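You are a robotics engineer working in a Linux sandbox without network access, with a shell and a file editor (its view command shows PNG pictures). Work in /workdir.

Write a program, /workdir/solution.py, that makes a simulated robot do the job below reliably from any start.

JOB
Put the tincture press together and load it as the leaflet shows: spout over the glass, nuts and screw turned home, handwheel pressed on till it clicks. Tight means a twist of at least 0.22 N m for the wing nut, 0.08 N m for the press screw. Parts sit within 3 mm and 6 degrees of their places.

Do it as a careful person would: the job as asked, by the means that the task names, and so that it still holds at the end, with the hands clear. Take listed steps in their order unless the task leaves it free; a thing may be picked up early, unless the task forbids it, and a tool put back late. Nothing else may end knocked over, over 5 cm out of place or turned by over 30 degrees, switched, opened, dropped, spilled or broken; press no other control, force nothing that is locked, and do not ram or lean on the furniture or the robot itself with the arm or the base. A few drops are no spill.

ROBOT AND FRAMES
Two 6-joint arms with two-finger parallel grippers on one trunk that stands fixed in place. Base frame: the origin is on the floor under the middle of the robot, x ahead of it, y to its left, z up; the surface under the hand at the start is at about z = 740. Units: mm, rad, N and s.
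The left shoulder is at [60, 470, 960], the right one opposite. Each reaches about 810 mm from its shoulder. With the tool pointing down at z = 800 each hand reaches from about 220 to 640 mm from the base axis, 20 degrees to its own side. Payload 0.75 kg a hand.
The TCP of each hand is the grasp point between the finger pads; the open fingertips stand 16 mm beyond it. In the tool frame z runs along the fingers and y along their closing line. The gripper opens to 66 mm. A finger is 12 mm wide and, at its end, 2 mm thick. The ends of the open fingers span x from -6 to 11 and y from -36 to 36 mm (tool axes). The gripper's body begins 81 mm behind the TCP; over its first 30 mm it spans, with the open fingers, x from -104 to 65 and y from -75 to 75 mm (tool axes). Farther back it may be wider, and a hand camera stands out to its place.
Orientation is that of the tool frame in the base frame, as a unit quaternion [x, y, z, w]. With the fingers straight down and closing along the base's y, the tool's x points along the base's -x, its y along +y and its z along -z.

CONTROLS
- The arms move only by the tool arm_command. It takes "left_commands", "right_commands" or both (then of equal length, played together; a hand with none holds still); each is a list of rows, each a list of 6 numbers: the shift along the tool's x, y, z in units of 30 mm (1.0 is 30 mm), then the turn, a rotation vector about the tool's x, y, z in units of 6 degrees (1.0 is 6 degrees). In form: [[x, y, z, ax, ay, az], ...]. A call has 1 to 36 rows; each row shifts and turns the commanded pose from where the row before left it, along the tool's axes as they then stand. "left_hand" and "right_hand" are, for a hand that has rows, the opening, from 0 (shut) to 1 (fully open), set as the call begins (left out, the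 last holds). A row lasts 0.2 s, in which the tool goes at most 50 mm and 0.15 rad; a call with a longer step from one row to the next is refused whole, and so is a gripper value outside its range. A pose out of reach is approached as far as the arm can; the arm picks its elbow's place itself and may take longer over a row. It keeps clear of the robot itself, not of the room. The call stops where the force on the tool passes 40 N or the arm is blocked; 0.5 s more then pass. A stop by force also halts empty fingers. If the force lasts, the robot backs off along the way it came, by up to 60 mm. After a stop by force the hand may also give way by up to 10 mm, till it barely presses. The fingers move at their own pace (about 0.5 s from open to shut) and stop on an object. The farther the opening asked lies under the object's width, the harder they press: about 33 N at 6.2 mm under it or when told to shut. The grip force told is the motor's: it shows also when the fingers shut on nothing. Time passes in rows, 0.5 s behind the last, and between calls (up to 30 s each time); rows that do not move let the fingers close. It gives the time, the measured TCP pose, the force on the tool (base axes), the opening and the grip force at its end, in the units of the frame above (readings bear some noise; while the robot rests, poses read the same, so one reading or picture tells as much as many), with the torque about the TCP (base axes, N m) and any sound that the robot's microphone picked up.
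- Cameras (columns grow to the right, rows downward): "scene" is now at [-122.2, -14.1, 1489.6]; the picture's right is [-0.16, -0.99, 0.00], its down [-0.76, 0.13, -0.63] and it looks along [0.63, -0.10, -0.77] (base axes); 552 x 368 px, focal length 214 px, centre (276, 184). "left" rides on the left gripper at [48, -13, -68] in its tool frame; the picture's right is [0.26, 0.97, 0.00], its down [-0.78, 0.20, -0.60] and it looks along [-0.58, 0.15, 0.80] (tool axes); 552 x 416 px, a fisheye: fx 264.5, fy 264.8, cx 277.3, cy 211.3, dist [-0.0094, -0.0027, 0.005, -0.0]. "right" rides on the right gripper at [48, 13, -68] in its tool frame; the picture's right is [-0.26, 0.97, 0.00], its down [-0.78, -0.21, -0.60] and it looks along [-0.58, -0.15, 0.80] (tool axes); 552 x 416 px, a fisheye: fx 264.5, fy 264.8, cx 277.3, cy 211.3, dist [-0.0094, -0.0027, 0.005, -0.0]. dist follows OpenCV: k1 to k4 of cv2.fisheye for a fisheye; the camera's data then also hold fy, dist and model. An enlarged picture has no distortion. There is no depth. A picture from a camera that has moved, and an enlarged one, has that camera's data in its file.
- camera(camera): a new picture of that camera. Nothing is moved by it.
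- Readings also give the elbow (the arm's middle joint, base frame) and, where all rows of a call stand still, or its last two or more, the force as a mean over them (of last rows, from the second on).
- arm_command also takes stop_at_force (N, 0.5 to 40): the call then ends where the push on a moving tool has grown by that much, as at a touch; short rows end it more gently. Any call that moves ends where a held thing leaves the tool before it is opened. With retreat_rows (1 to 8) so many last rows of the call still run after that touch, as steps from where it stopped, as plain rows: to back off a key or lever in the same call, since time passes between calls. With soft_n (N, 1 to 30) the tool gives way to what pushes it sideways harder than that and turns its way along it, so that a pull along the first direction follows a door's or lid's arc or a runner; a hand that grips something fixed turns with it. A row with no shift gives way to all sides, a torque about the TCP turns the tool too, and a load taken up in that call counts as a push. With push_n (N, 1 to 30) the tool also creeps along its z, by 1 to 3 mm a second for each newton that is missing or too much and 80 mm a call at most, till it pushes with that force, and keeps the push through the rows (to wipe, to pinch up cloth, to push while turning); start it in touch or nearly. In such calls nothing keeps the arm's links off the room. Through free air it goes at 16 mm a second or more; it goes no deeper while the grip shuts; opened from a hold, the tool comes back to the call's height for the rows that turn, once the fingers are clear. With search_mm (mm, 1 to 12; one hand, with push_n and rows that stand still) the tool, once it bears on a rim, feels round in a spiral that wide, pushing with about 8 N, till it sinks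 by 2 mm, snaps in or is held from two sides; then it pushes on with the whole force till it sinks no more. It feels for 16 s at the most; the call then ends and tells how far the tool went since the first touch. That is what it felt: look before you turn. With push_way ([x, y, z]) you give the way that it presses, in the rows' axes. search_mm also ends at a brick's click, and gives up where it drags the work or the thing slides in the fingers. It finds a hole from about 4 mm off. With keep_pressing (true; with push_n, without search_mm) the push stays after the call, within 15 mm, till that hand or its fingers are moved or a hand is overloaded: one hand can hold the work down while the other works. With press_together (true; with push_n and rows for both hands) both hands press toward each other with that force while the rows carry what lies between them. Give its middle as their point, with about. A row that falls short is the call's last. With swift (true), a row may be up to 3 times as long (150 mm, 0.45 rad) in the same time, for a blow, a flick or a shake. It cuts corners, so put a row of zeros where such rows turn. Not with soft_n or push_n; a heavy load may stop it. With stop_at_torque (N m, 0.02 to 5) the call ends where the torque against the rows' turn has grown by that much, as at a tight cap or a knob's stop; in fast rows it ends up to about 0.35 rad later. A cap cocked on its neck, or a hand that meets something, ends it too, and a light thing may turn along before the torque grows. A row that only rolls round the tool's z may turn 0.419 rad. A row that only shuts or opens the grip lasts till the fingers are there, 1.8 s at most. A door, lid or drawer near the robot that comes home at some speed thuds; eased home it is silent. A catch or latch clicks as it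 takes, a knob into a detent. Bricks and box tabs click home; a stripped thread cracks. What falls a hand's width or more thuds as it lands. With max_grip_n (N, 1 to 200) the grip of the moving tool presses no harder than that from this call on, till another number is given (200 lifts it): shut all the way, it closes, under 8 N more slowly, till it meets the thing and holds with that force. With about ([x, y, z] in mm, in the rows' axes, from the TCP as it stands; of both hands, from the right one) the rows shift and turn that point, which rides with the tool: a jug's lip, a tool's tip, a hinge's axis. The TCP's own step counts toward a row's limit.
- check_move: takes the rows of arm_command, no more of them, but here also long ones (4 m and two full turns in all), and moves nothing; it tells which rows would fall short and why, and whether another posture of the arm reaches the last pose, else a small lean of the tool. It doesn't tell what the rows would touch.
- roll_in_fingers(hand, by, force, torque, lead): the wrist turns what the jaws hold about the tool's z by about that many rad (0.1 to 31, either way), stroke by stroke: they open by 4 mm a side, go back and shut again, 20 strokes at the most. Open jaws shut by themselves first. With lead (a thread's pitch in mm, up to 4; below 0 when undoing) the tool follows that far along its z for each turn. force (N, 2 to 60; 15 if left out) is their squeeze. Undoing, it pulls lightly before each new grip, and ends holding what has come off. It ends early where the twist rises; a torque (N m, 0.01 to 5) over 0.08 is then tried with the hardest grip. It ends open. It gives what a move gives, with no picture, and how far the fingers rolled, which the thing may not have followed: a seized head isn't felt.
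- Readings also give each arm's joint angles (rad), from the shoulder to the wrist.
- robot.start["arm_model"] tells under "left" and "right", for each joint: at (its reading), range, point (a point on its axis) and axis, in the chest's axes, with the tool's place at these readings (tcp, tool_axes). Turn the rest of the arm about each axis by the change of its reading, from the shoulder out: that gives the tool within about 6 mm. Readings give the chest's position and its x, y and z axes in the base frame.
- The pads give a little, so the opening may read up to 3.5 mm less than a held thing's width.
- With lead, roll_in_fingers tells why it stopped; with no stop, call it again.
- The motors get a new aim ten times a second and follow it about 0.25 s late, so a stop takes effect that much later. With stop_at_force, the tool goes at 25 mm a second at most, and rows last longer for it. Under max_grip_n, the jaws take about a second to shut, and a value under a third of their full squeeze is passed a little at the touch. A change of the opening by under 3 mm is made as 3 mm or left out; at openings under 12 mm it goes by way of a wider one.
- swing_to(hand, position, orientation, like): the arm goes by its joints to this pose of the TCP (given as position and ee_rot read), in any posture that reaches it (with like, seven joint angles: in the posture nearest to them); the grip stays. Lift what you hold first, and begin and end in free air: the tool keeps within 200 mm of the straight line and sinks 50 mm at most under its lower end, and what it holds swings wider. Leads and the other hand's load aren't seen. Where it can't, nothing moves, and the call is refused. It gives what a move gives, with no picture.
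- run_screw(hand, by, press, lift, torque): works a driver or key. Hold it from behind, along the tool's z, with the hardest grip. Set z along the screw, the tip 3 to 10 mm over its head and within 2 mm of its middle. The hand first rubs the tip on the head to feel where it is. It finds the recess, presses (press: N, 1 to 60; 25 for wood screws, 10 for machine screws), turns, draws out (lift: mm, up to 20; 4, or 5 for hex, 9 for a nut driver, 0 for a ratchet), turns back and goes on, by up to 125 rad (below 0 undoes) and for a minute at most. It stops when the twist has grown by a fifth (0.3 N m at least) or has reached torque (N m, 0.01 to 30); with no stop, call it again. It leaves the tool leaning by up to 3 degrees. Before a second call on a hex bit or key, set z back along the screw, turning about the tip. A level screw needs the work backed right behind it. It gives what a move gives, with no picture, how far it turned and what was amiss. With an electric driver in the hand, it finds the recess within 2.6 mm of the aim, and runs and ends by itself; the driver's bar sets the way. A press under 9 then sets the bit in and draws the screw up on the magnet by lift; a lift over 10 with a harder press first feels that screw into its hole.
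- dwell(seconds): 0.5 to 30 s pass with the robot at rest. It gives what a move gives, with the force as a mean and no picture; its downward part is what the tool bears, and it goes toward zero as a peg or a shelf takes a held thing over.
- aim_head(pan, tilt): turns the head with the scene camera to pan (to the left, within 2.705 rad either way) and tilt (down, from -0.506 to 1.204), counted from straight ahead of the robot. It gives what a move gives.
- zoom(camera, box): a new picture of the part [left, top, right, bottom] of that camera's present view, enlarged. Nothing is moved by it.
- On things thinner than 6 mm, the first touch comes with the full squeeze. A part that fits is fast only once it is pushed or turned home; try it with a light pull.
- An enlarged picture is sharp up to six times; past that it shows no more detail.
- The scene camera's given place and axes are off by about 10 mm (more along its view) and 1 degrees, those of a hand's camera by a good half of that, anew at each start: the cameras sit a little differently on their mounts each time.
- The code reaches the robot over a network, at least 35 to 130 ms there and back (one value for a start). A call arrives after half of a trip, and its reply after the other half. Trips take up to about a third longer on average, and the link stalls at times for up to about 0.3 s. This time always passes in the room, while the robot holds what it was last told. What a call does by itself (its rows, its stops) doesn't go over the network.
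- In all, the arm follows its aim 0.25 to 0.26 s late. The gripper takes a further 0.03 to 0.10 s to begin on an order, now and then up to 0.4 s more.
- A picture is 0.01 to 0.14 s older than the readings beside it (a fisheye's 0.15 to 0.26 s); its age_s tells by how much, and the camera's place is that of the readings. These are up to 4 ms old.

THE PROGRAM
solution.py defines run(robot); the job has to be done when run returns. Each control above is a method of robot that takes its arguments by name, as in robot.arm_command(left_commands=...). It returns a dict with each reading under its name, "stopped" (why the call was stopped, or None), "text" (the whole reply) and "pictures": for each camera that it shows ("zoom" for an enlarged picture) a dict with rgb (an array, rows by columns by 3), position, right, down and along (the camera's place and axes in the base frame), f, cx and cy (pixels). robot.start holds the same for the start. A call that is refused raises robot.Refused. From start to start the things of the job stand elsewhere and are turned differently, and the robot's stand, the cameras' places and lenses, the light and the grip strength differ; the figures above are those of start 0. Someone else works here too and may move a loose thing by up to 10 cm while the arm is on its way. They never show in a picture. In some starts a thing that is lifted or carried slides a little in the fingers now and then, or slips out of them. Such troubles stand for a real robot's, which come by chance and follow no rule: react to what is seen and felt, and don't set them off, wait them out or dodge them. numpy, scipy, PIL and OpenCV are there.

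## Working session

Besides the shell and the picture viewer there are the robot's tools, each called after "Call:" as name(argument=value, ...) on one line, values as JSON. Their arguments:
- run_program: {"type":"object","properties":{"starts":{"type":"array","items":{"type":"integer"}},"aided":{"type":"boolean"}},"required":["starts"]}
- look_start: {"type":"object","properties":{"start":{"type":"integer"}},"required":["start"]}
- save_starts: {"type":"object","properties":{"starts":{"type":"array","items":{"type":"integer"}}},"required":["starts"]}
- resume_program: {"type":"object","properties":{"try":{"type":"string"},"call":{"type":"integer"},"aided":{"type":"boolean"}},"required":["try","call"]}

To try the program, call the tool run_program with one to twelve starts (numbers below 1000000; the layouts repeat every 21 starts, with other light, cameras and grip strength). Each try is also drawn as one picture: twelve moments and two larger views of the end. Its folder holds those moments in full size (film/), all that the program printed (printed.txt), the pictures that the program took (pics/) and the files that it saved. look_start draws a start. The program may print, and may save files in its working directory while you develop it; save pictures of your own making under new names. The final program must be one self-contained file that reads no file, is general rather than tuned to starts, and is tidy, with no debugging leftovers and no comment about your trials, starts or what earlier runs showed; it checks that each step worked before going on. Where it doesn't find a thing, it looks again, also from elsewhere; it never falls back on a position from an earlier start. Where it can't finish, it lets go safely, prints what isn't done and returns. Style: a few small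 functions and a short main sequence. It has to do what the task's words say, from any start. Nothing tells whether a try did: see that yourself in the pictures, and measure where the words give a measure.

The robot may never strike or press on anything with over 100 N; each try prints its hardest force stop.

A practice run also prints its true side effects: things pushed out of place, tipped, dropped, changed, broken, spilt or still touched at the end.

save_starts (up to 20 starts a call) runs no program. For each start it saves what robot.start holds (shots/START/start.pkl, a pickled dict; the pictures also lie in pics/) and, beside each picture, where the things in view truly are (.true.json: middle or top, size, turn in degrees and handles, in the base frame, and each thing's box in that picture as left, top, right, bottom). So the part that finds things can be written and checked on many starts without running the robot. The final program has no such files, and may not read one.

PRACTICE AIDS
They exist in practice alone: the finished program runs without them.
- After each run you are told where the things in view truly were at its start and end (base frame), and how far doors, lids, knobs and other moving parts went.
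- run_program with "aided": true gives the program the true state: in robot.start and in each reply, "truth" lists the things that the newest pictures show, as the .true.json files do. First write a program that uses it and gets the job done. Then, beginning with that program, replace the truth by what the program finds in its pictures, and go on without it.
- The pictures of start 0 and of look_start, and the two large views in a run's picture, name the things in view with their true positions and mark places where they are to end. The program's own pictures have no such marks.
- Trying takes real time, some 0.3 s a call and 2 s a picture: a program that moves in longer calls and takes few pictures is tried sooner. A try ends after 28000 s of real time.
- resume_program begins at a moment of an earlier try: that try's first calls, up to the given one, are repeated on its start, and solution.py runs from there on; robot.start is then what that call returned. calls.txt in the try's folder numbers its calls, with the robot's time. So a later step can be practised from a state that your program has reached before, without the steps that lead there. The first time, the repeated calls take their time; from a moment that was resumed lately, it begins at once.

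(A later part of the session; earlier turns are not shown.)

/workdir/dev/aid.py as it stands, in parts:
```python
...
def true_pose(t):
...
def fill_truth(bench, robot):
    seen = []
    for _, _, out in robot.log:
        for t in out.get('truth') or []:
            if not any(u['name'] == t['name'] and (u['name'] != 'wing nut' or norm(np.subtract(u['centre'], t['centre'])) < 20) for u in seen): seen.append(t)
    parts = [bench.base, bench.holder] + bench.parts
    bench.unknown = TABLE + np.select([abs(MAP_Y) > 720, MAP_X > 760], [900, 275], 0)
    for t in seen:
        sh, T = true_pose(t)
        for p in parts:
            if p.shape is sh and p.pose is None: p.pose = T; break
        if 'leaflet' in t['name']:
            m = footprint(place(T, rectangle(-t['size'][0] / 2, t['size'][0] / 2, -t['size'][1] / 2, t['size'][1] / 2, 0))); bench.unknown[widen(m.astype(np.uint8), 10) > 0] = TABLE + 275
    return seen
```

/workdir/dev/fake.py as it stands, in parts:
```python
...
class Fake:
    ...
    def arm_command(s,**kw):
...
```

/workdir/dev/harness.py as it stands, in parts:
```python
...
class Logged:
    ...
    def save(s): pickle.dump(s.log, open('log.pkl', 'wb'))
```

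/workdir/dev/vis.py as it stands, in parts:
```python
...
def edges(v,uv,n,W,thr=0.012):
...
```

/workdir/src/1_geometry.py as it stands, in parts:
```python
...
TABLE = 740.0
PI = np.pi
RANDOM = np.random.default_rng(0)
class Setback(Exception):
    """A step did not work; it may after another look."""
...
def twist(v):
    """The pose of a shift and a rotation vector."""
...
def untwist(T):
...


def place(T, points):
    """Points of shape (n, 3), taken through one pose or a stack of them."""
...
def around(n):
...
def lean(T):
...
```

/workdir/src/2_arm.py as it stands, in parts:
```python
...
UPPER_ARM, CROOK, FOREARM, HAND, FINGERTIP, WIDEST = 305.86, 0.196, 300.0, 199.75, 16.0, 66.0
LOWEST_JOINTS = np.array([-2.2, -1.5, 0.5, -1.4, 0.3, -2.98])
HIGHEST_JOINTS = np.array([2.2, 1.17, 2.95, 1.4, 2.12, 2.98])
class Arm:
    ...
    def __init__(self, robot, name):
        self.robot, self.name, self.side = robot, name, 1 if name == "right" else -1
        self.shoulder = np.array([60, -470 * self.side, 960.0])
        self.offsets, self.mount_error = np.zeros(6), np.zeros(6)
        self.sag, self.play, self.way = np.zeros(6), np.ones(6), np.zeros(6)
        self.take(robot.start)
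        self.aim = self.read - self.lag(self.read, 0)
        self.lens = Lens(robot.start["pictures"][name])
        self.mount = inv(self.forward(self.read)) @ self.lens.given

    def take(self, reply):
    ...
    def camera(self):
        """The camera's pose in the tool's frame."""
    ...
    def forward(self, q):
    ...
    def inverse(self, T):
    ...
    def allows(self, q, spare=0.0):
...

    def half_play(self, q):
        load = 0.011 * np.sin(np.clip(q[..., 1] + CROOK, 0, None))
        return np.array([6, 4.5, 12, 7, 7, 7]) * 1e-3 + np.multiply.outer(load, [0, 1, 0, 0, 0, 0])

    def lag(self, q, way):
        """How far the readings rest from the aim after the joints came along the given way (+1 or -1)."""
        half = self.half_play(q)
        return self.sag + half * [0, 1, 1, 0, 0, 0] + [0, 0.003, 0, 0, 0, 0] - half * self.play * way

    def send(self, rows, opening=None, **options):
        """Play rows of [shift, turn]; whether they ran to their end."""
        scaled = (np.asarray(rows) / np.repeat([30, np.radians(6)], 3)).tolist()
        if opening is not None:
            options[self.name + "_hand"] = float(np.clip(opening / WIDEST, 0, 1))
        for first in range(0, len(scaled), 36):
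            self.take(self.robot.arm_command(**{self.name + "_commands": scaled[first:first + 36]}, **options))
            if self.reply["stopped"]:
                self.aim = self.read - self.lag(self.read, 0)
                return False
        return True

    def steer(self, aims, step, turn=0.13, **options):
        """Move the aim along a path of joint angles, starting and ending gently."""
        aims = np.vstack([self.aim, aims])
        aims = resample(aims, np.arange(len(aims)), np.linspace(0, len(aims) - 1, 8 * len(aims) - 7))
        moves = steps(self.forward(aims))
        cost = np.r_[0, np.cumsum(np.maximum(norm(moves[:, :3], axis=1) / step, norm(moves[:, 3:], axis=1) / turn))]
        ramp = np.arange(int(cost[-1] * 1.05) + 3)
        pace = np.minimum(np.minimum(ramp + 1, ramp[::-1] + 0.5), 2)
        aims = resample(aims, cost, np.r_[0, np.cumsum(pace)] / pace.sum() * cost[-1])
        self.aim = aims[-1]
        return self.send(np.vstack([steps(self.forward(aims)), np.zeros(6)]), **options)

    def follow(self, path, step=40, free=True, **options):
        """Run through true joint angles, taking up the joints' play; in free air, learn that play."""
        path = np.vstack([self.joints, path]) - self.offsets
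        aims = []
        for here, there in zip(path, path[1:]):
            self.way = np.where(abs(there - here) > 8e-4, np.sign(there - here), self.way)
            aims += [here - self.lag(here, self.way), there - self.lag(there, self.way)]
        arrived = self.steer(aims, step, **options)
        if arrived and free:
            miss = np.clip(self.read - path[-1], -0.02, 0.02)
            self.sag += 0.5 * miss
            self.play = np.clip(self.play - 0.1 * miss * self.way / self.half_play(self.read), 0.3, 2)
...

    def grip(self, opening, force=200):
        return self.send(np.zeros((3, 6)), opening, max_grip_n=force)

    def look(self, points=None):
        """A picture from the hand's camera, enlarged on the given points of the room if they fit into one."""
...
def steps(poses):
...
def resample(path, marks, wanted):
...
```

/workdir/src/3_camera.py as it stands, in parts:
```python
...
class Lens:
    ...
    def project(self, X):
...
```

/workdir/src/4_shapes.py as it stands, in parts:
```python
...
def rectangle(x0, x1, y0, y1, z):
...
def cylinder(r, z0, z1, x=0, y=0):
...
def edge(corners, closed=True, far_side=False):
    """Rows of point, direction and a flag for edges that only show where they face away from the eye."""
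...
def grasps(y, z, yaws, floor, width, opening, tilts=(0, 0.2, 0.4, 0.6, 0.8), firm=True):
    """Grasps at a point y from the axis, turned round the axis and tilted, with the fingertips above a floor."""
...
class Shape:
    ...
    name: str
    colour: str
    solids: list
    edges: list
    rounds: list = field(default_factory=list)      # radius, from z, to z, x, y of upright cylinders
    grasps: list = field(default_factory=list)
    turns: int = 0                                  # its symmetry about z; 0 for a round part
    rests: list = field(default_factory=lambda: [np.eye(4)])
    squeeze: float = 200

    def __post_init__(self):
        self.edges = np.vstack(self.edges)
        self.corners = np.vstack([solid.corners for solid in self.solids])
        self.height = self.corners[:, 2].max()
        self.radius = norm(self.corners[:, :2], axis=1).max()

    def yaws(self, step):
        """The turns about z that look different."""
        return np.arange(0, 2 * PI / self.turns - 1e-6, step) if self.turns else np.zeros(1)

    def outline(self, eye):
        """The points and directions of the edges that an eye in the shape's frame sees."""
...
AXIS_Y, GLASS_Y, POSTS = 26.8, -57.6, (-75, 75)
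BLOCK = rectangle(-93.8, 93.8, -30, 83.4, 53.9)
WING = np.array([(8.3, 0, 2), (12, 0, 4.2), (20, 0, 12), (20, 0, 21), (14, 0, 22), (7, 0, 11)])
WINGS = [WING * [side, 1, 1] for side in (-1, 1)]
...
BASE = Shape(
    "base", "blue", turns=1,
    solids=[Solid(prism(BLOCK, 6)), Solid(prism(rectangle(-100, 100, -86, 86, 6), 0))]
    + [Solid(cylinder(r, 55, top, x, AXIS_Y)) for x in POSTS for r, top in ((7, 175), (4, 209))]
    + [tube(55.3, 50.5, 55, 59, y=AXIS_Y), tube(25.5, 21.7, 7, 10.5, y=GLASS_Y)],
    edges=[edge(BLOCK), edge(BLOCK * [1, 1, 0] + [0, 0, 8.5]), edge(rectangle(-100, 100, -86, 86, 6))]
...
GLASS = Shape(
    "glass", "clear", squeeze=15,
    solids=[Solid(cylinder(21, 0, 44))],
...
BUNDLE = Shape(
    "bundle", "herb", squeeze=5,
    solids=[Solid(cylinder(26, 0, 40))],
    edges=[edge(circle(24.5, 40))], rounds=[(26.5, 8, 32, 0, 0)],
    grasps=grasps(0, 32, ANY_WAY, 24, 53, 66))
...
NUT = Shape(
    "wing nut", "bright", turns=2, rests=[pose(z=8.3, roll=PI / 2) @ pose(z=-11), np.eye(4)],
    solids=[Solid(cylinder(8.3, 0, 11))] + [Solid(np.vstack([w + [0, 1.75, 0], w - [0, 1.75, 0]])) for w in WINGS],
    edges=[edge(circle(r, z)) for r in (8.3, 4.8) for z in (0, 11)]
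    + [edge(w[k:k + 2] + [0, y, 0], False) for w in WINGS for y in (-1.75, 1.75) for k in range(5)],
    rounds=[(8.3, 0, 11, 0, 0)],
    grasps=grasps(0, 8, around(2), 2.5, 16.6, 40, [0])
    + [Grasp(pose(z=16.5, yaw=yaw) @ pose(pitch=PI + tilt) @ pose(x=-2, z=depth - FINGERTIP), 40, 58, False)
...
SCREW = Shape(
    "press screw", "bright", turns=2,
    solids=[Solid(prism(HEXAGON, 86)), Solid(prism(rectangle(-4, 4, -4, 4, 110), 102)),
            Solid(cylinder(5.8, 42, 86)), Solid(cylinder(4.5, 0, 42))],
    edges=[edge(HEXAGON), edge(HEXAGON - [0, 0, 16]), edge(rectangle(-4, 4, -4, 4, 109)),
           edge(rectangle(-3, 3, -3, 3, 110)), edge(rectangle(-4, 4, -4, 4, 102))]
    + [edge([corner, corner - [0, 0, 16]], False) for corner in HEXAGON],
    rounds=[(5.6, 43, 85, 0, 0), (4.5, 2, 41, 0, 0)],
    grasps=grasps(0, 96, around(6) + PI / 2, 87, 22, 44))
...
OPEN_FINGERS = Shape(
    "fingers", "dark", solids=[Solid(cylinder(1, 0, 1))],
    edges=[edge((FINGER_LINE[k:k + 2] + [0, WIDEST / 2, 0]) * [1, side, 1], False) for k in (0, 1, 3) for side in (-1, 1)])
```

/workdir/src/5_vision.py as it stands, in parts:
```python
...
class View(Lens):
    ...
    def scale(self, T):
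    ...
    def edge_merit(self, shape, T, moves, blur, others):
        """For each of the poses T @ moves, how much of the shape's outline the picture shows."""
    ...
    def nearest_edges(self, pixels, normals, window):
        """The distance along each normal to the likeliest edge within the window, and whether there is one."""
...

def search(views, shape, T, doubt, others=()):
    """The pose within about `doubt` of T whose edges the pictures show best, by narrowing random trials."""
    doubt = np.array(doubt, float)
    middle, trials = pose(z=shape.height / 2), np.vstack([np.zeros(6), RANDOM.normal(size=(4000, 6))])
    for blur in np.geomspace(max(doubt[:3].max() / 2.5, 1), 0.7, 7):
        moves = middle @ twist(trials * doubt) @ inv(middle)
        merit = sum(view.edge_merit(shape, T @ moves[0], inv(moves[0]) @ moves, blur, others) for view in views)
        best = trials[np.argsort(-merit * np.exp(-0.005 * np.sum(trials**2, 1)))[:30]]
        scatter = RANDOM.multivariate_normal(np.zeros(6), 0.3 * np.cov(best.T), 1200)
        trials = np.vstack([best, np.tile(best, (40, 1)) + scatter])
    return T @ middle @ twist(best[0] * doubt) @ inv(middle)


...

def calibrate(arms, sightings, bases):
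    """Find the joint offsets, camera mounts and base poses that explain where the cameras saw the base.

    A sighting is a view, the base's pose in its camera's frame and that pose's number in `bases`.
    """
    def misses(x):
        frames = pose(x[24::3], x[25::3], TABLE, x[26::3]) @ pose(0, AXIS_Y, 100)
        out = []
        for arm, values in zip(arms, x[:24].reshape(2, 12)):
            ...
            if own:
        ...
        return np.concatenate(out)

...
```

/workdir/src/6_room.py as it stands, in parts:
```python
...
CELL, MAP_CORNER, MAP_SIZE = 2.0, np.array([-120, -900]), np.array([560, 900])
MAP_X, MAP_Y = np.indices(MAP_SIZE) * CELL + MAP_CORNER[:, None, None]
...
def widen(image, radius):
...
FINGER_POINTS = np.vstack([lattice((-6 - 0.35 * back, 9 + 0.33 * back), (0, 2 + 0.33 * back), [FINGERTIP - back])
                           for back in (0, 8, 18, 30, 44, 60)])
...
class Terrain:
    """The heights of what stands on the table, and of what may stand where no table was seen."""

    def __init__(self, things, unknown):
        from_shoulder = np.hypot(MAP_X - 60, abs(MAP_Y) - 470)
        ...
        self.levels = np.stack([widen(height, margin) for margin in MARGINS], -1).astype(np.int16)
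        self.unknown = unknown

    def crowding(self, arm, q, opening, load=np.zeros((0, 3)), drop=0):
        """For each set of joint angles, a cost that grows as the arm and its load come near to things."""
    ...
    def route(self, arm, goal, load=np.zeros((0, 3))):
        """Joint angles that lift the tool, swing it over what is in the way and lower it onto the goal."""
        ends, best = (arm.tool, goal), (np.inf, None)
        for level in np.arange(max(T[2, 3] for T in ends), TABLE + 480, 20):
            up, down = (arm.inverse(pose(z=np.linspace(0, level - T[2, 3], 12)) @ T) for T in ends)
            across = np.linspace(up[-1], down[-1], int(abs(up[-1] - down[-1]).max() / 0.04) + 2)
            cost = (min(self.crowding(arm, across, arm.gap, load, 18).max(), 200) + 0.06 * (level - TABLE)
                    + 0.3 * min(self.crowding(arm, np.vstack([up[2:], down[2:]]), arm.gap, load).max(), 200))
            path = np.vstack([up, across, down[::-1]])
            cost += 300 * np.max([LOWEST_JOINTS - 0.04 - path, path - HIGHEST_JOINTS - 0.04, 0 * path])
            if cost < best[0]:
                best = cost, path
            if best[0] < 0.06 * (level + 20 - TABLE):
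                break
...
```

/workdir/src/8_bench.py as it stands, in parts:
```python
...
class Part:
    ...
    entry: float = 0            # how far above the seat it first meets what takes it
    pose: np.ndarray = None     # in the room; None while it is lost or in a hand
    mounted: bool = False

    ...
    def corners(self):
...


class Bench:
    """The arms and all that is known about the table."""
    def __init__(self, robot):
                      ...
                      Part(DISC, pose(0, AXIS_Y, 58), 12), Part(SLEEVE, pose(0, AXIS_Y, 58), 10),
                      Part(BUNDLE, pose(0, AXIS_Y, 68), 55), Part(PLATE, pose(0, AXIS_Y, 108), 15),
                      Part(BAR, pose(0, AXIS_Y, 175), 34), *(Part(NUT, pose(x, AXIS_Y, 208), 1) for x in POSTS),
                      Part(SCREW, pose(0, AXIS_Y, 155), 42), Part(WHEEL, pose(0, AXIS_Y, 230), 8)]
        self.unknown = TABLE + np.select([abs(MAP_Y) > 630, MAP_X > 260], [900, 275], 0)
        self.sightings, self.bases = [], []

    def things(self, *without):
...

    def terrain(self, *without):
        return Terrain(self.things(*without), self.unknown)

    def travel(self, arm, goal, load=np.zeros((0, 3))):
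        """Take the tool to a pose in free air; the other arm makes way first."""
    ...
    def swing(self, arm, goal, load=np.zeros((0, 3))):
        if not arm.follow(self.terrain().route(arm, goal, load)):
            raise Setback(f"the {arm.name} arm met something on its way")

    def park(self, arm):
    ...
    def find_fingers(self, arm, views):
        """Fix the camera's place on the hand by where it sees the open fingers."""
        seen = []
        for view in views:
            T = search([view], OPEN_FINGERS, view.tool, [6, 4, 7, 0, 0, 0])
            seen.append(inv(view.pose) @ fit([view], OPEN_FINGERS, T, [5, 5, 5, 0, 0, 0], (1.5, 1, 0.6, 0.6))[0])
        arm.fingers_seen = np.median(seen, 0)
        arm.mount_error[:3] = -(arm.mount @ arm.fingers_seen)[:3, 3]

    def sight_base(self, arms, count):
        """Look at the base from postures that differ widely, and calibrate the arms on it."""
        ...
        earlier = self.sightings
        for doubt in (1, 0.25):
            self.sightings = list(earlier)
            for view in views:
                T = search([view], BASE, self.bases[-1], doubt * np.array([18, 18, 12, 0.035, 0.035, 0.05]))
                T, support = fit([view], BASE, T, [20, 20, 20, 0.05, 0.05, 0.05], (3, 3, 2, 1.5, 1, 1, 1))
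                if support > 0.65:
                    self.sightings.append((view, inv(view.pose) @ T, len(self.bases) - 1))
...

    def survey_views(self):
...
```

```bash
cd /workdir && python3 - <<'E'
p='src/4_shapes.py'; s=open(p).read()
s=s.replace("cylinder(8.3, 0, 11)","cylinder(8.5, 0, 11)").replace("for r in (8.3, 4.8) for z in (0, 11)","for r in (8.5, 5.1) for z in (0, 11.1)").replace("rounds=[(8.3, 0, 11, 0, 0)]","rounds=[(8.45, 0, 11, 0, 0)]").replace("pose(z=8.3, roll=PI / 2)","pose(z=8.5, roll=PI / 2)").replace("(8.3, 0, 2), (12, 0, 4.2)","(8.5, 0, 2.1), (12, 0, 4.2)").replace("2.5, 16.6, 40","2.5, 17, 40")
s=s.replace("edge(rectangle(-3, 3, -3, 3, 110)), ","").replace("(5.6, 43, 85, 0, 0)","(5.8, 43, 85, 0, 0)")
s=s.replace('''    def yaws(self, step):''','''    def middle(self, T):
        """The frame at the middle of the shape at T, with the room's axes."""
        return pose(*place(T, np.array([[0, 0, self.height / 2]]))[0])

    def yaws(self, step):''')
open(p,'w').write(s)

p='src/2_arm.py'; s=open(p).read()
s=s.replace('''        self.sag, self.play, self.way = np.zeros(6), np.ones(6), np.zeros(6)
        self.take(robot.start)
        self.aim = self.read - self.lag(self.read, 0)
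''','''        self.sag = np.zeros(6)
        self.take(robot.start)
        self.restart()
''').replace("-1.4, 0.3, -2.98]","-1.4, 0.4, -2.98]")
a=s.index('    def half_play'); b=s.index('    def grip(')
s=s[:a]+'''    def lag(self, q, way):
        """How far the readings rest from the aim after the joints came along the given way (+1 or -1)."""
        play = np.array([5.5, 4 + 11 * np.sin(max(q[1] + CROOK, 0)), 9, 4, 4, 4]) / 1000
        return self.sag + [0, 0.003 + play[1], 0.012, 0, 0, 0] - play * way

    def restart(self):
        """Go on from where the arm is, after a move that ended on its own terms."""
        self.plan, self.way = self.read, np.zeros(6)
        self.aim = self.read - self.lag(self.read, 0)

    @property
    def planned(self):
        return self.forward(self.plan + self.offsets)

    def rows(self, path, step=15, turn=0.13):
        """Rows of [shift, turn] that lead gently through the joint angles and take up the joints' play."""
        path, aims = np.vstack([self.plan, path - self.offsets]), [self.aim]
        for here, there in zip(path, path[1:]):
            self.way = np.where(abs(there - here) > 4e-4, np.sign(there - here), self.way)
            aims += [here - self.lag(here, self.way), there - self.lag(there, self.way)]
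        aims = resample(np.array(aims), np.arange(len(aims)), np.linspace(0, len(aims) - 1, 8 * len(aims) - 7))
        moves = steps(self.forward(aims))
        cost = np.r_[0, np.cumsum(np.maximum(norm(moves[:, :3], axis=1) / step, norm(moves[:, 3:], axis=1) / turn))]
        ramp = np.arange(int(cost[-1] * 1.05) + 3)
        pace = np.minimum(np.minimum(ramp + 1, ramp[::-1] + 0.5), 2)
        aims = resample(aims, cost, np.r_[0, np.cumsum(pace)] / pace.sum() * cost[-1])
        self.plan, self.aim = path[-1], aims[-1]
        return np.vstack([steps(self.forward(aims)), np.zeros(6)])

    def send(self, rows, opening=None, **options):
        """Play the rows; whether they ran to their end."""
        scaled = (rows / np.repeat([30, np.radians(6)], 3)).tolist()
        if opening is not None:
            options[self.name + "_hand"] = float(np.clip(opening / WIDEST, 0, 1))
        for first in range(0, len(scaled), 36):
            self.take(self.robot.arm_command(**{self.name + "_commands": scaled[first:first + 36]}, **options))
            if self.reply["stopped"] or "push_n" in options:
                self.restart()
                return not self.reply["stopped"]
        return True

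    def fly(self, rows, learn, **options):
        """Play rows in free air and learn from where the soft joints come to rest."""
        if not self.send(rows, **options):
            raise Setback(f"the {self.name} arm was stopped: {self.reply['stopped']}")
        self.sag += learn * np.clip(self.read - self.plan, -0.025, 0.025)

    def glide(self, goal, step=15, **options):
        """Go along a straight line, into touch if need be."""
        here = self.planned
        move = untwist(inv(here) @ goal)
        count = int(max(norm(move[:3]) / 15, norm(move[3:]) / 0.15)) + 1
        path = self.inverse(here @ twist(np.outer(np.arange(1, count + 1) / count, move)))
        return self.send(self.rows(self.within_limits(path, self.plan), step), **options)

    def within_limits(self, path, first):
        path = np.unwrap(np.vstack([first, path]), axis=0)[1:]
        return np.clip(path, LOWEST_JOINTS + self.offsets, HIGHEST_JOINTS + self.offsets)

    def settle(self, goal, within=1.0):
        """Come down to a pose in free air, each joint from one side, until the readings agree with it."""
        end, above = self.inverse(np.array([goal, pose(z=7) @ goal]))
        if not self.allows(end, -0.02) or abs(end - self.joints).max() > 1:
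            raise Setback(f"the {self.name} arm is at the end of its reach")
        run_up = np.where(above > end, 1, -1) * np.clip(abs(above - end), 0.004, 0.06)
        for learn in (1, 0.7, 0.6, 0):
            self.fly(np.vstack([self.rows(end + run_up), self.rows(end)]), 0)
            if apart(self.tool, goal) < within:
                break
            self.sag += learn * np.clip(self.read - self.plan, -0.025, 0.025)

'''+s[b:]
open(p,'w').write(s)

p='src/1_geometry.py'; s=open(p).read()
s=s.rstrip()+'''


def apart(A, B):
    """How far two poses differ, at a lever of 50 mm."""
    return norm(untwist(inv(A) @ B) * [1, 1, 1, 50, 50, 50], axis=-1)


'''
open(p,'w').write(s)

p='src/5_vision.py'; s=open(p).read()
a=s.index('def search('); b=s.index('def calibrate')
s=s[:a]+'''def search(view, shape, T, doubt, others=(), axes=None):
    """The pose within about `doubt` of T whose edges the picture shows best, by narrowing random trials."""
    doubt, axes = np.array(doubt, float), inv(T) @ (shape.middle(T) if axes is None else axes)
    trials = np.vstack([np.zeros(6), RANDOM.normal(size=(4000, 6))])
    for blur in np.geomspace(max(doubt[:3].max() / 2.5, 1), 0.6, 7):
        moves = axes @ twist(trials * doubt) @ inv(axes)
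        merit = view.edge_merit(shape, T @ moves[0], inv(moves[0]) @ moves, blur, others)
        best = trials[np.argsort(-merit * np.exp(-0.005 * np.sum(trials**2, 1)))[:30]]
        scatter = RANDOM.multivariate_normal(np.zeros(6), 0.3 * np.cov(best.T), 1200)
        trials = np.vstack([best, np.tile(best, (40, 1)) + scatter])
    return T @ axes @ twist(best[0] * doubt) @ inv(axes)


def fit(view, shape, T, doubt, others=(), axes=None, windows=(2, 1.5, 1, 0.6, 0.6)):
    """The pose of a shape that is expected within `doubt` of T, along and about the axes of a frame.

    Gives the pose and the share of the visible edges that were found there.
    """
    expected, T = T, search(view, shape, T, doubt, others, axes)
    axes, support = inv(expected) @ (shape.middle(expected) if axes is None else axes), 0.0
    for window in windows:
        points, pixels, normals = view.outline(shape, T, others)
        if len(points) < 8:
            return T, 0.0
        reach = max(window * view.scale(T), 2)
        offs, found = view.nearest_edges(pixels, normals, reach)
        moved = view.project(place(inv(view.pose) @ T @ axes @ twist(1e-4 * np.eye(6)) @ inv(axes), points))
        rates = np.sum((moved - pixels) * normals, -1) / 1e-4
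        weights = found / (1 + (offs / (0.4 * reach)) ** 2) ** 2 / (0.7 * reach) ** 2
        stiffness = np.diag(1 / (np.array(doubt) + 1e-6) ** 2)
        pull = rates @ (weights * offs) - stiffness @ untwist(inv(expected @ axes) @ T @ axes)
        T = T @ axes @ twist(np.linalg.solve(stiffness + rates * weights @ rates.T, pull)) @ inv(axes)
        support = np.sum(found & (abs(offs) < 0.5 * reach)) / max(len(points), 25)
    return T, support


'''+s[b:]
open(p,'w').write(s)

p='src/6_room.py'; s=open(p).read()
s=s.replace('''            up, down = (arm.inverse(pose(z=np.linspace(0, level - T[2, 3], 12)) @ T) for T in ends)
''','''            up, down = (arm.inverse(pose(z=np.linspace(0, level - T[2, 3], 12)) @ T) for T in ends)
            up, down = arm.within_limits(up, arm.plan), arm.within_limits(down, down[0])
''').replace('''            path = np.vstack([up, across, down[::-1]])
            cost += 300 * np.max([LOWEST_JOINTS - 0.04 - path, path - HIGHEST_JOINTS - 0.04, 0 * path])
            if cost < best[0]:
                best = cost, path
''','''            if cost < best[0]:
                best = cost, np.vstack([up, across, down[::-1]])
''').replace("ends, best = (arm.tool, goal)","ends, best = (arm.planned, goal)")
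open(p,'w').write(s)

p='src/8_bench.py'; s=open(p).read()
s=s.replace('''        if not arm.follow(self.terrain().route(arm, goal, load)):
            raise Setback(f"the {arm.name} arm met something on its way")
''','''        arm.fly(arm.rows(self.terrain().route(arm, goal, load), 40), 0.6)
''')
s=s.replace('''        seen = []
        for view in views:
            T = search([view], OPEN_FINGERS, view.tool, [6, 4, 7, 0, 0, 0])
            seen.append(inv(view.pose) @ fit([view], OPEN_FINGERS, T, [5, 5, 5, 0, 0, 0], (1.5, 1, 0.6, 0.6))[0])
''','''        seen = [inv(view.pose) @ fit(view, OPEN_FINGERS, view.tool, [6, 4, 7, 0, 0, 0], axes=view.tool)[0] for view in views]
''')
s=s.replace('''                T = search([view], BASE, self.bases[-1], doubt * np.array([18, 18, 12, 0.035, 0.035, 0.05]))
                T, support = fit([view], BASE, T, [20, 20, 20, 0.05, 0.05, 0.05], (3, 3, 2, 1.5, 1, 1, 1))
''','''                T, support = fit(view, BASE, self.bases[-1], doubt * np.array([18, 18, 12, 0.035, 0.035, 0.05]),
                                 windows=(3, 3, 2, 1.5, 1, 1, 1))
''').replace("for doubt in (1, 0.25)","for doubt in (1, 0.4)")
s=s.replace('''        self.unknown = TABLE + np.select([abs(MAP_Y) > 630, MAP_X > 260], [900, 275], 0)
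''','''        self.table = np.zeros(MAP_SIZE, bool)       # where the table's top has been seen
''').replace('''        return Terrain(self.things(*without), self.unknown)''','''        return Terrain(self.things(*without), self.table)''')
open(p,'w').write(s)

p='src/6_room.py'; s=open(p).read()
s=s.replace("def __init__(self, things, unknown):","def __init__(self, things, table):").replace('''        self.unknown = unknown
''','''        self.unknown = TABLE + np.select([table, abs(MAP_Y) > 630, MAP_X > 260], [0, 900, 275], 0)
        self.free = cv2.distanceTransform(np.uint8(table & (height == TABLE)), cv2.DIST_L2, 5) * CELL
''')
open(p,'w').write(s)

p='dev/aid.py'; s=open(p).read()
s=s.replace("bench.unknown = TABLE + np.select([abs(MAP_Y) > 720, MAP_X > 760], [900, 275], 0)","bench.table = (MAP_Y < 730) & (MAP_Y > -520) & (MAP_X < 740) & (MAP_X > 185)").replace("bench.unknown[widen(m.astype(np.uint8), 10) > 0] = TABLE + 275","bench.table[widen(m.astype(np.uint8), 10) > 0] = False")
open(p,'w').write(s)
E
cat > src/9_handling.py <<'E'
# ---------------------------------------------------------------- picking and placing

HOVER, RELAY = 45, 25      # the height to look from; the cost of setting a part down on the way
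ON_TABLE = np.array([6, 6, 4, 0.012, 0.012, 0.08])
IN_HAND = np.array([2.5, 0.7, 2.5, 0.025, 0.06, 0.02])


def efforts(arm, shape, places, terrain):
    """The cost of holding a shape at each of the places by each of its grasps; infinite where the arm cannot."""
    tools = places[:, None] @ np.array([grasp.tool for grasp in shape.grasps])
    openings = np.broadcast_to([grasp.opening for grasp in shape.grasps], tools.shape[:2])
    tilt, costs = np.arccos(np.clip(-tools[..., 2, 2], -1, 1)), np.full(tools.shape[:2], np.inf)
    q, above = arm.inverse(tools), arm.inverse(pose(z=HOVER + 15) @ tools)
    able = (tilt < 0.95) & arm.allows(q, 0.07) & arm.allows(above, 0.03) & (abs(q - above).max(-1) < 1)
    costs[able] = (12 * tilt[able] + 25 * np.maximum(1.0 - above[able, 2], 0) + 20 * np.maximum(0.65 - q[able, 4], 0)
                   + terrain.crowding(arm, q[able], openings[able]))
    return costs


def free_spots(shape, terrain, allowed, count):
    """Poses on the table, with room all round, in which a shape can be set down."""
    spots = np.argwhere((terrain.free > shape.radius + 20) & allowed)
    x, y = (spots[RANDOM.integers(len(spots), size=count)] * CELL + MAP_CORNER).T if len(spots) else np.zeros((2, 0))
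    rests = np.array(shape.rests)[RANDOM.integers(len(shape.rests), size=len(x))]
    return pose(x, y, TABLE, RANDOM.uniform(-PI, PI, len(x))) @ rests


def plan_carry(bench, part, goals, firm):
    """The first carry on the cheapest way to one of the goals: the arm, the grasp, the place and if it is a goal."""
    shape, terrain = part.shape, bench.terrain(part)
    places = np.concatenate([[part.pose], goals])
    costs = np.array([efforts(arm, shape, places, terrain) for arm in bench.arms])
    costs[:, 1:, [firm and not grasp.firm for grasp in shape.grasps]] = np.inf
    if (costs[:, :1] + costs[:, 1:]).min() > RELAY + 10 and shape is not SCREW:
        shared = np.hypot(MAP_X - 60, abs(MAP_Y) + 470) < 690
        near = np.hypot(MAP_X - part.pose[0, 3], MAP_Y - part.pose[1, 3]) < 200
        count = 12000 // len(shape.grasps)
        spots = np.concatenate([free_spots(shape, terrain, zone, count // n) for zone, n in ((shared, 1), (near, 2))])
        places = np.concatenate([places, spots])
        costs = np.hstack([costs, [efforts(arm, shape, spots, terrain) for arm in bench.arms]])
    is_goal = np.arange(1, len(places)) <= len(goals)
    to_go = np.where(is_goal, 0, np.inf)
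    for _ in range(2):
        holding = (costs[:, 1:] + to_go[:, None]).min(1, keepdims=True)
        to_go = np.where(is_goal, 0, (costs[:, 1:] + holding).min((0, 2)) + RELAY)
    total = costs[:, :1] + costs[:, 1:] + (to_go + norm(places[1:, :3, 3] - part.pose[:3, 3], axis=1) / 100)[:, None]
    if not np.isfinite(total.min()):
        raise Setback(f"no hand can take the {shape.name} there")
    a, n, g = np.unravel_index(total.argmin(), total.shape)
    note("plan", shape.name, bench.arms[a].name, "goal" if is_goal[n] else places[n + 1][:3, 3], "cost %.0f+%.0f+%.0f" % (costs[a, 0, g], costs[a, n + 1, g], to_go[n]), "tilt %.2f" % (PI - lean(part.pose @ shape.grasps[g].tool)))
    return bench.arms[a], shape.grasps[g], places[n + 1], is_goal[n]


def locate(bench, arm, part):
    """Measure where a part lies, from close by; gives how far that is from where it was thought to be."""
    doubt = ON_TABLE * [1, 1, 1, 1, 1, part.shape.turns > 0 or lean(part.pose) > 0.5] * np.repeat([1, 1 + 2 * (part.shape is NUT)], 3)
    T, support = fit(arm.look(part.corners), part.shape, part.pose, doubt, bench.things(part))
    note("locate", part.shape.name, "%.2f" % support, (T - part.pose)[:3, 3])
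    if support < part.shape.support:
        part.pose = None
        raise Setback(f"the {part.shape.name} is not where it was")
    shift, part.pose = apart(T, part.pose), T
    return shift


class Hold:
    """A part in a hand."""

    def __init__(self, arm, part, grasp):
        self.arm, self.part, self.grasp, self.shape = arm, part, grasp, part.shape
        shift = (inv(arm.tool) @ part.pose @ grasp.tool)[:3, 3]
        self.in_tool = pose(shift[0], 0, shift[2]) @ inv(grasp.tool)

    @property
    def pose(self):
        return self.arm.tool @ self.in_tool

    @property
    def load(self):
        return place(self.in_tool, np.vstack([self.shape.corners, self.shape.edges[:, :3]]))

    def check(self):
        """Make sure that the part is still between the fingers and measure how it sits there."""
        arm = self.arm
        if not -6 < arm.gap - self.grasp.width < 3:
            raise Setback(f"the {self.shape.name} is not between the fingers")
        view = arm.look(place(self.pose, self.shape.corners))
        T, support = fit(view, self.shape, self.pose, IN_HAND, axes=arm.tool @ pose(z=8))
        note("hand", self.shape.name, "%.2f" % support, "gap", arm.gap, untwist(inv(view.tool) @ T @ self.grasp.tool) * [1, 1, 1, 57.3, 57.3, 57.3])
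        if support < self.shape.support - 0.1:
            raise Setback(f"the {self.shape.name} does not sit right in the hand")
        self.in_tool = inv(view.tool) @ T


def approach(bench, arm, part, grasp):
    """Bring the open fingers round a part, aiming by the camera."""
    if abs(arm.gap - grasp.opening) > 3:
        arm.grip(grasp.opening)
    bench.travel(arm, pose(z=HOVER) @ part.pose @ grasp.tool)
    locate(bench, arm, part)
    for _ in range(3):
        tool = part.pose @ grasp.tool
        tips = place(tool, FINGER_POINTS)[:, 2].min()
        arm.settle(pose(z=np.clip(part.corners[:, 2].max() + 6 - tips, 10, HOVER)) @ tool, 1.3)
        if locate(bench, arm, part) < 1.5:
            break
    arm.glide(part.pose @ grasp.tool)
    note("at", untwist(inv(part.pose @ grasp.tool) @ arm.tool) * [1, 1, 1, 57.3, 57.3, 57.3])
    if arm.tool[2, 3] - arm.planned[2, 3] > 4.5:
        raise Setback(f"the fingers did not get round the {part.shape.name}")


def pick(bench, arm, part, grasp):
    approach(bench, arm, part, grasp)
    arm.grip(0, part.shape.squeeze)
    hold = bench.hold = Hold(arm, part, grasp)
    part.pose = None
    arm.glide(pose(z=HOVER) @ arm.planned, 10)
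    hold.check()
    return hold


def let_go(bench, rise=HOVER):
    hold, bench.hold = bench.hold, None
    hold.part.pose = hold.pose
    hold.arm.glide(hold.arm.tool)
    hold.arm.grip(hold.grasp.opening)
    hold.arm.glide(pose(z=rise) @ hold.arm.planned)


def set_down(bench, spot):
    hold = bench.hold
    bench.travel(hold.arm, pose(z=25) @ spot @ inv(hold.in_tool), hold.load)
    hold.check()
    hold.arm.settle(pose(z=12) @ spot @ inv(hold.in_tool), 2)
    hold.arm.glide(pose(z=-5) @ spot @ inv(hold.in_tool), 5)
    note("down", (hold.pose - spot)[:3, 3])
    let_go(bench)
    hold.part.pose = pose(*(hold.part.pose - spot)[:3, 3]) @ spot
    locate(bench, hold.arm, hold.part)


def see_press(bench, arm, others=()):
    """Measure the base's pose from where the hand is."""
    view = arm.look()
    others = list(others) + bench.things(bench.base)
    T, support = fit(view, BASE, bench.base.pose, [4, 4, 3, 0.008, 0.008, 0.02], others, windows=(3, 2, 1.5, 1, 1))
    note("press", "%.2f" % support, untwist(inv(bench.base.pose) @ T) * [1, 1, 1, 57.3, 57.3, 57.3])
    if support < 0.5:
        raise Setback("the base is not where it was")
    bench.move_base(T)


def align(bench, seat, height):
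    """Hold the part just over its seat, by what the camera shows of both."""
    hold = bench.hold
    over = lambda z: bench.base.pose @ pose(z=z) @ seat @ inv(hold.in_tool)
    bench.travel(hold.arm, over(height + 14), hold.load)
    for turn in range(4):
        hold.check()
        see_press(bench, hold.arm, [(hold.shape, hold.pose)])
        note("off", untwist(inv(bench.base.pose @ pose(z=height) @ seat) @ hold.pose) * [1, 1, 1, 57.3, 57.3, 57.3])
        if turn and apart(hold.arm.tool, over(height)) < 1.3:
            break
        hold.arm.settle(over(height))
    return over(0)


def insert(bench, seat):
    """Lower the held part into its seat, feeling for the way in if it stands on the edge."""
    hold = bench.hold
    arm, part = hold.arm, hold.part
    goal = align(bench, seat, part.entry + 4)
    for depth in sorted({max(part.entry - 7, -2.5), -2.5 + part.drop}, reverse=True):
        arm.glide(pose(z=depth) @ goal, 5)
        note("depth", depth, (arm.tool - goal)[:3, 3], arm.force)
        if arm.tool[2, 3] - goal[2, 3] > max(depth, 0) + 2.6:
            arm.send(np.zeros((3, 6)), push_n=6, search_mm=5, push_way=(-arm.tool[2, :3]).tolist())
            note("search", (arm.tool - goal)[:3, 3], arm.force, arm.reply["text"].split("head pan")[-1][:300])
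            goal = pose(*(arm.tool - goal)[:2, 3]) @ goal

E
cat > dev/note.py <<'E'

NOTES = []
def note(*a):
    NOTES.append(' '.join(str(np.round(x, 1)) if isinstance(x, np.ndarray) else str(x) for x in (len(LOG.log) - 1,) + a))
def wrap(body):
    def run(robot):
        global LOG
        t0 = time.time(); LOG = Logged(robot); b = Bench(LOG)
        try: body(b, LOG)
        except Exception: import traceback; NOTES.append(traceback.format_exc()); print(NOTES[-1].splitlines()[-1])
        LOG.save(); open('notes.txt', 'w').write('\n'.join(NOTES) + '\n')
        pickle.dump(dict(arms=[{k: v for k, v in vars(a).items() if k in ('offsets', 'mount_error', 'sag', 'aim', 'plan', 'way', 'fingers_seen')} for a in b.arms], parts=[(p.pose, p.mounted) for p in [b.base, b.holder] + b.parts]), open('state.pkl', 'wb'))
        print('real %d' % (time.time() - t0))
    return run
E
python3 - <<'E'
p='/workdir/src/8_bench.py'; s=open(p).read()
s=s.replace('''    pose: np.ndarray = None     # in''','''    drop: float = 0             # how far above the seat the fingers must let it go
    pose: np.ndarray = None     # in''').replace("Part(BUNDLE, pose(0, AXIS_Y, 68), 55)","Part(BUNDLE, pose(0, AXIS_Y, 68), 55, 36)")
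s=s.replace("        self.sightings, self.bases = [], []\n","        self.sightings, self.bases, self.hold = [], [], None\n")
s=s.replace('''    def terrain(self''','''    def move_base(self, T):
        """Put the base, and all that is mounted on it, at a newly measured pose."""
        for part in self.parts:
            if part.mounted:
                part.pose = T @ inv(self.base.pose) @ part.pose
        self.base.pose = T

    def terrain(self''')
open(p,'w').write(s)
p='/workdir/src/4_shapes.py'; s=open(p).read()
s=s.replace("    squeeze: float = 200\n","    squeeze: float = 200\n    support: float = 0.55                           # the share of its edges that a good picture shows\n").replace('"bundle", "herb", squeeze=5,','"bundle", "herb", squeeze=5, support=0.4,').replace('"glass", "clear", squeeze=15,','"glass", "clear",')
open(p,'w').write(s)
E
cat > dev/x4.py <<'E'
def refresh(b, robot, part):
    arm = b.arms[0]; b.park(arm); b.park(b.arms[1]); out = robot.camera(camera='scene')
    for t in out['truth']:
        sh, T = true_pose(t)
        if sh is part.shape and not any(p.pose is not None and p.shape is sh and norm((p.pose - T)[:2, 3]) < 15 for p in b.parts): part.pose = T
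def bring(b, robot, part):
    for attempt in range(5):
        try:
            if part.pose is None: refresh(b, robot, part)
            seats = part.seat @ pose(yaw=around(part.shape.turns or 24))
            arm, grasp, spot, final = plan_carry(b, part, b.base.pose @ pose(z=part.drop) @ seats, True)
            pick(b, arm, part, grasp)
            if not final: set_down(b, spot); continue
            insert(b, pose(z=-part.drop) @ inv(b.base.pose) @ spot); let_go(b); part.pose = pose(z=-part.drop) @ part.pose
            see_press(b, arm); locate(b, arm, part); part.mounted = True
            note('SEATED', untwist(inv(b.base.pose @ part.seat) @ part.pose) * [1, 1, 1, 57.3, 57.3, 57.3]); return
        except Setback as e:
            note('SETBACK', e)
            if b.hold or 'is not where' not in str(e): raise
@wrap
def run(b, robot):
    b.survey_views(); fill_truth(b, robot); b.sight_base(b.arms, 5)
    for part in b.parts[:7]: bring(b, robot, part)
    b.park(b.arms[0])
E
./build.sh note.py aid.py x4.py
```

```text
1092 solution.py
```

Call:
run_program(starts=[14], aided=true)

```text
start 14: the program ran to its end; ended at 564 s after 276 calls; force stops 0; side effects: none; picture: runs/017_start14/film.png
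truly, at the start (base frame, mm): tincture press base middle [447.0, 294.0, 844.0], turned -3.0 degrees; dram glass middle [274.0, 582.0, 762.0], turned 78.0 degrees; spouted drip pan middle [410.0, 493.0, 749.0], turned -85.0 degrees; grooved drain disc middle [290.0, 491.0, 745.0], turned 83.0 degrees; perforated sleeve middle [406.0, 671.0, 772.0], turned 128.0 degrees; muslin herb bundle middle [532.0, 534.0, 760.0], turned 94.0 degrees; black press plate middle [318.0, 24.0, 757.0], turned -85.0 degrees; green crossbar middle [543.0, 149.0, 751.0], turned 12.0 degrees; wing nut middle [479.0, -48.0, 748.0], turned 93.0 degrees; wing nut middle [431.0, -104.0, 748.0], turned 100.0 degrees; press screw middle [526.0, 35.0, 803.0], turned -89.0 degrees; red handwheel middle [266.0, 129.0, 750.0], turned 139.0 degrees; press screw holder middle [526.0, 35.0, 760.0], turned -89.0 degrees
truly, at the end (base frame, mm): tincture press base middle [447.0, 294.0, 844.0], turned -3.0 degrees; dram glass middle [443.0, 236.0, 770.0], turned -19.0 degrees; spouted drip pan middle [445.0, 303.0, 805.0], turned -13.0 degrees; grooved drain disc middle [449.0, 320.0, 805.0], turned 120.0 degrees; perforated sleeve middle [450.0, 321.0, 832.0], turned -79.0 degrees; muslin herb bundle middle [448.0, 321.0, 830.0], turned -80.0 degrees; black press plate middle [450.0, 322.0, 867.0], turned -78.0 degrees; green crossbar middle [449.0, 320.0, 926.0], turned -3.0 degrees; wing nut middle [479.0, -48.0, 748.0], turned 93.0 degrees; wing nut middle [431.0, -104.0, 748.0], turned 100.0 degrees; press screw middle [526.0, 35.0, 803.0], turned -89.0 degrees; red handwheel middle [266.0, 129.0, 750.0], turned 139.0 degrees
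real 428
```

```bash
cd /workdir; cat $(ls -d runs/*_start14 | tail -1)/notes.txt | cut -c1-200
```

```text
45 plan glass left goal cost 2+5+0 tilt 0.20
49 locate glass 0.85 [-6.9  1.1 -0.2]
51 locate glass 0.84 [ 0.5 -0.3  0.1]
52 at [-1.4  0.5  1.4 -0.   0.   0.4]
55 hand glass 0.66 gap 39.7 [ 1.  -0.1 -1.6 -0.3 -2.2 -0.1]
57 hand glass 0.80 gap 39.7 [ 1.3 -0.1 -2.  -0.1 -0.2 -0.2]
58 press 0.75 [-0.2  0.6  0.9  0.3 -0.1 -0.1]
58 off [-0.5 -2.9 10.2  1.5  0.9 -0.4]
61 hand glass 0.75 gap 39.7 [ 1.4 -0.1 -2.   0.5 -1.2 -0.2]
62 press 0.73 [-0.3  0.   0.5  0.1 -0.1  0. ]
62 off [-0.  -0.9 -0.4 -1.4  0.3  0.2]
65 hand glass 0.78 gap 39.7 [ 1.4 -0.1 -2.1  0.3 -0.2 -0.2]
66 press 0.74 [ 0.2 -0.1 -0.2 -0.  -0.   0.1]
66 off [-0.1  0.7  0.8  1.1  0.4 -0.1]
67 depth -2.5 [0.6 0.1 0.9] [ 1.  -0.4  7.3]
71 press 0.74 [ 0.   0.2 -0.2 -0.1  0.2  0. ]
72 locate glass 0.76 [-0.5  0.8 -0.1]
72 SEATED [ -0.2   0.8   0.9   0.1   0.  -14.7]
72 plan pan left goal cost 5+3+0 tilt 0.00
75 locate pan 0.84 [-5.3  2.   0.4]
79 locate pan 0.82 [-0.2 -0.1 -0.4]
80 at [-1.  -0.7  1.1  0.2 -0.3  0.1]
83 hand pan 0.84 gap 1.9 [ 2.2  0.3 -0.4  0.  -0.8  0.4]
85 hand pan 0.84 gap 1.9 [ 2.4  0.3 -0.2  0.1 -0.8  0.3]
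86 press 0.87 [-1.  -1.2 -0.   0.   0.  -0. ]
86 off [-0.1 -1.1 11.8 -0.4  0.3 -0.1]
91 hand pan 0.88 gap 1.9 [ 2.4  0.2 -0.3  0.1 -0.6  0.4]
92 press 0.72 [-0.2  0.  -0.1  0.   0.  -0.1]
92 off [ 0.5 -1.3  0.3 -0.1 -0.   0.1]
97 hand pan 0.88 gap 1.9 [ 2.4  0.2 -0.2  0.  -0.8  0.4]
98 press 0.80 [0.4 0.1 0.1 0.  0.  0.1]
98 off [-0.3  1.1  0.8 -0.1 -0.5  0. ]
103 hand pan 0.88 gap 1.9 [ 2.4  0.2 -0.2  0.1 -0.7  0.4]
104 press 0.88 [-0.   0.1  0.3  0.   0.   0.2]
104 off [-0.7  0.4  0.  -0.1  0.3  0.2]
105 depth -2 [0.1 0.2 0.1] [ 1.1 -0.5  1.8]
106 depth -2.5 [ 0.4  0.1 -0.8] [-0.3  1.7  3.5]
110 press 0.85 [-0.   0.1 -0.1 -0.1  0.1 -0.1]
111 locate pan 0.89 [-0.4  0.1  1. ]
111 SEATED [-0.  -0.   0.4 -0.3 -0.2 -3.1]
111 plan disc left [482. 466. 740.] cost 3+2+41 tilt 0.20
114 locate disc 1.00 [-6.8  0.7 -0.1]
119 locate disc 0.83 [-0.1 -0.1  0.1]
120 at [ 0.6  1.   0.3 -0.3  0.4  0.2]
123 hand disc 0.84 gap 57.0 [-0.8  0.  -1.2  0.3 -0.3 -0.1]
125 hand disc 0.84 gap 57.0 [-0.8  0.  -1.2  0.4 -0.3 -0.1]
129 down [3.6 0.4 0.1]
133 locate disc 0.92 [1.7 1.4 0. ]
133 plan disc left goal cost 0+16+0 tilt 0.00
135 locate disc 0.88 [ 0.3  0.2 -0.2]
139 locate disc 0.89 [-0.2  0.1 -0. ]
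140 at [-0.4  2.8  1.8 -0.6  0.3  0.3]
143 hand disc 0.79 gap 56.4 [ 0.6 -0.1 -2.  -0.1 -0.2  0.3]
145 hand disc 0.79 gap 56.4 [ 1.1 -0.1 -1.2 -0.3 -2.2  0.3]
146 press 0.79 [ 0.3 -0.4 -0.9 -0.3 -0.1  0.1]
146 off [ 1.4  3.2 14.  -1.8 -1.4 -0.7]
148 hand disc 0.84 gap 56.4 [ 0.6 -0.1 -2.  -0.2 -0.5  0.4]
149 press 0.81 [-0.1 -0.1  0.4 -0.1 -0.1 -0. ]
149 off [-0.6 -0.8  0.5  1.9  0.5  0.3]
154 hand disc 0.88 gap 56.4 [ 0.5 -0.1 -1.7 -0.5 -0.1  0.5]
155 press 0.81 [-0.  -0.  -0.  -0.1  0.   0. ]
155 off [-0.1 -0.2 -0.5  0.6 -0.4  0.1]
156 depth 5 [ 1.3 -0.5  6.7] [0.6 0.7 4.3]
157 depth -2.5 [ 0.6 -0.7  1.3] [ 0.9  0.6 12.1]
161 press 0.74 [-0.  -0.4  0.3  0.   0.  -0. ]
162 locate disc 0.86 [ 0.2  0.2 -0.9]
162 SEATED [  0.8   0.    0.2  -0.   -0.4 119.7]
162 plan sleeve left goal cost 0+1+0 tilt 0.00
165 locate sleeve 0.70 [-5.2  1.1 -1. ]
170 locate sleeve 0.65 [-0.3 -0.  -1. ]
171 at [ 0.  -0.9 -1.6  0.5  0.2  0.2]
174 hand sleeve 0.77 gap 3.1 [ 1.3  0.3 -1.9 -0.1  0.8 -0.1]
176 hand sleeve 0.81 gap 3.1 [ 1.4  0.4 -2.1 -0.3  0.8 -0.3]
177 press 0.87 [-0.2  1.1 -0.5  0.1 -0.  -0.1]
177 off [-1.7  0.2 13.1 -0.2  0.6  0.1]
181 hand sleeve 0.79 gap 3.1 [ 1.4  0.4 -1.9 -0.   0.8 -0.5]
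182 press 0.91 [ 0.   0.   0.2  0.1 -0.  -0. ]
182 off [-0.4  0.2 -0.1 -0.1 -0.2  0.3]
183 depth 3 [1.  1.1 4.3] [ 1.8 -0.5  1.8]
184 depth -2.5 [0.9 1.2 1.4] [-1.3  1.   7.4]
188 press 0.88 [ 0.  -0.3 -0.5 -0.   0.1 -0. ]
189 locate sleeve 0.85 [ 0.6 -1.2  0.1]
189 SEATED [  1.4   0.4   1.9   0.   -0.2 -75. ]
189 plan bundle left goal cost 0+0+0 tilt 0.00
192 locate bundle 0.66 [-5.2  1.  -1.1]
197 locate bundle 0.66 [-0.2 -0.3 -0.6]
198 at [ 0.9  0.4 -1.7  0.1  0.5  0.1]
201 hand bundle 0.59 gap 53.6 [-0.1  0.1  0.9 -0.6 -0.7 -0.1]
203 hand bundle 0.61 gap 53.6 [ 0.1 -0.2  0.6 -0.6 -0.6 -0.1]
204 press 0.78 [ 0.1 -0.2 -0.1  0.  -0.   0.1]
204 off [ 1.4 -1.8 15.3 -0.  -0.4 -0.1]
209 hand bundle 0.64 gap 53.6 [ 0.1 -0.1  0.6 -0.5 -0.7 -0.1]
210 press 0.78 [-0.1  0.4  0.1 -0.  -0.   0. ]
210 off [-0.2  0.1  0.9 -0.3 -0.   0.1]
211 depth 48 [ 0.6  1.1 47.8] [0.8 0.4 0.7]
212 depth 33.5 [ 1.7  0.7 34. ] [ 0.9 -1.2  2.6]
216 press 0.81 [-0.2 -0.1 -0.1  0.  -0.  -0. ]
217 locate bundle 0.66 [-3.2  0.7  4.1]
217 SEATED [ -1.2   1.6   2.1   0.3  -0.  -75.4]
217 plan plate left goal cost 0+0+0 tilt 0.00
220 locate plate 0.85 [-4.9  1.2 -0.5]
224 locate plate 0.89 [-0.2 -0.2  0.4]
225 at [-0.5 -0.3 -0.7  0.  -0.1  0.2]
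228 hand plate 0.94 gap 22.6 [ 1.2  0.1 -0.1  0.2 -0.2  0.1]
230 hand plate 0.94 gap 22.6 [ 1.3  0.1 -0.2  0.2 -0.2  0.3]
231 press 0.83 [ 1.2  0.2  0.4  0.1  0.  -0. ]
231 off [ 1.3 -2.6 14.9  0.  -0.3 -0.2]
236 hand plate 0.94 gap 22.6 [ 1.2  0.1 -0.1  0.2 -0.1  0.4]
237 press 0.85 [ 0.  -0.1 -0.1  0.1  0.   0. ]
237 off [-0.8 -0.2  0.4 -0.  -0.3 -0.3]
238 depth 8 [0.1 1.1 8.7] [ 0.6 -0.8  2.4]
239 depth -2.5 [0.7 0.9 1.1] [-0.5  0.1  8.3]
243 press 0.88 [-0.2  0.2 -0.3 -0.2 -0.  -0.1]
244 locate plate 0.86 [0.9 1.3 0.7]
244 SEATED [  1.8   1.8   2.1   0.2  -0.1 -75.1]
244 plan crossbar left goal cost 5+2+0 tilt 0.20
247 locate crossbar 0.91 [-5.8  1.1  0.1]
252 locate crossbar 0.90 [0.4 0.3 0.2]
253 at [-0.4 -1.8 -0.3 -0.1 -0.2  0.2]
256 hand crossbar 0.86 gap 29.4 [ 0.5 -0.1 -0.5 -0.  -0.3 -0.4]
258 hand crossbar 0.87 gap 29.4 [ 0.4 -0.1 -0.4  0.1 -0.2 -0.4]
259 press 0.87 [-0.7 -0.9 -0.7  0.1 -0.   0.2]
259 off [ 1.   2.5 13.6 -0.5  0.6 -0.4]
264 hand crossbar 0.89 gap 29.4 [ 0.3 -0.  -0.3  0.3 -0.2 -0.4]
265 press 0.88 [ 0.2  0.1 -0.1  0.1 -0.  -0. ]
265 off [ 0.9 -1.8  0.9 -0.4  0.2 -0.2]
267 hand crossbar 0.89 gap 29.4 [ 0.5 -0.1 -0.4  0.2 -0.2 -0.3]
268 press 0.90 [ 0.2 -0.3  0.1  0.  -0.  -0. ]
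268 off [-0.9 -0.   0.3  0.1  0.1 -0.2]
269 depth 27 [ 0.3  0.1 28.5] [-0.2  0.1  1.2]
270 depth -2.5 [0.3 0.  0.5] [-1.7  0.6  9.7]
274 press 0.89 [-0.5  0.7  0.5 -0.1  0.   0.2]
275 locate crossbar 0.92 [-0.6  0.8  0.6]
275 SEATED [ 0.1 -0.2  0.7  0.   0.1 -0.2]
```

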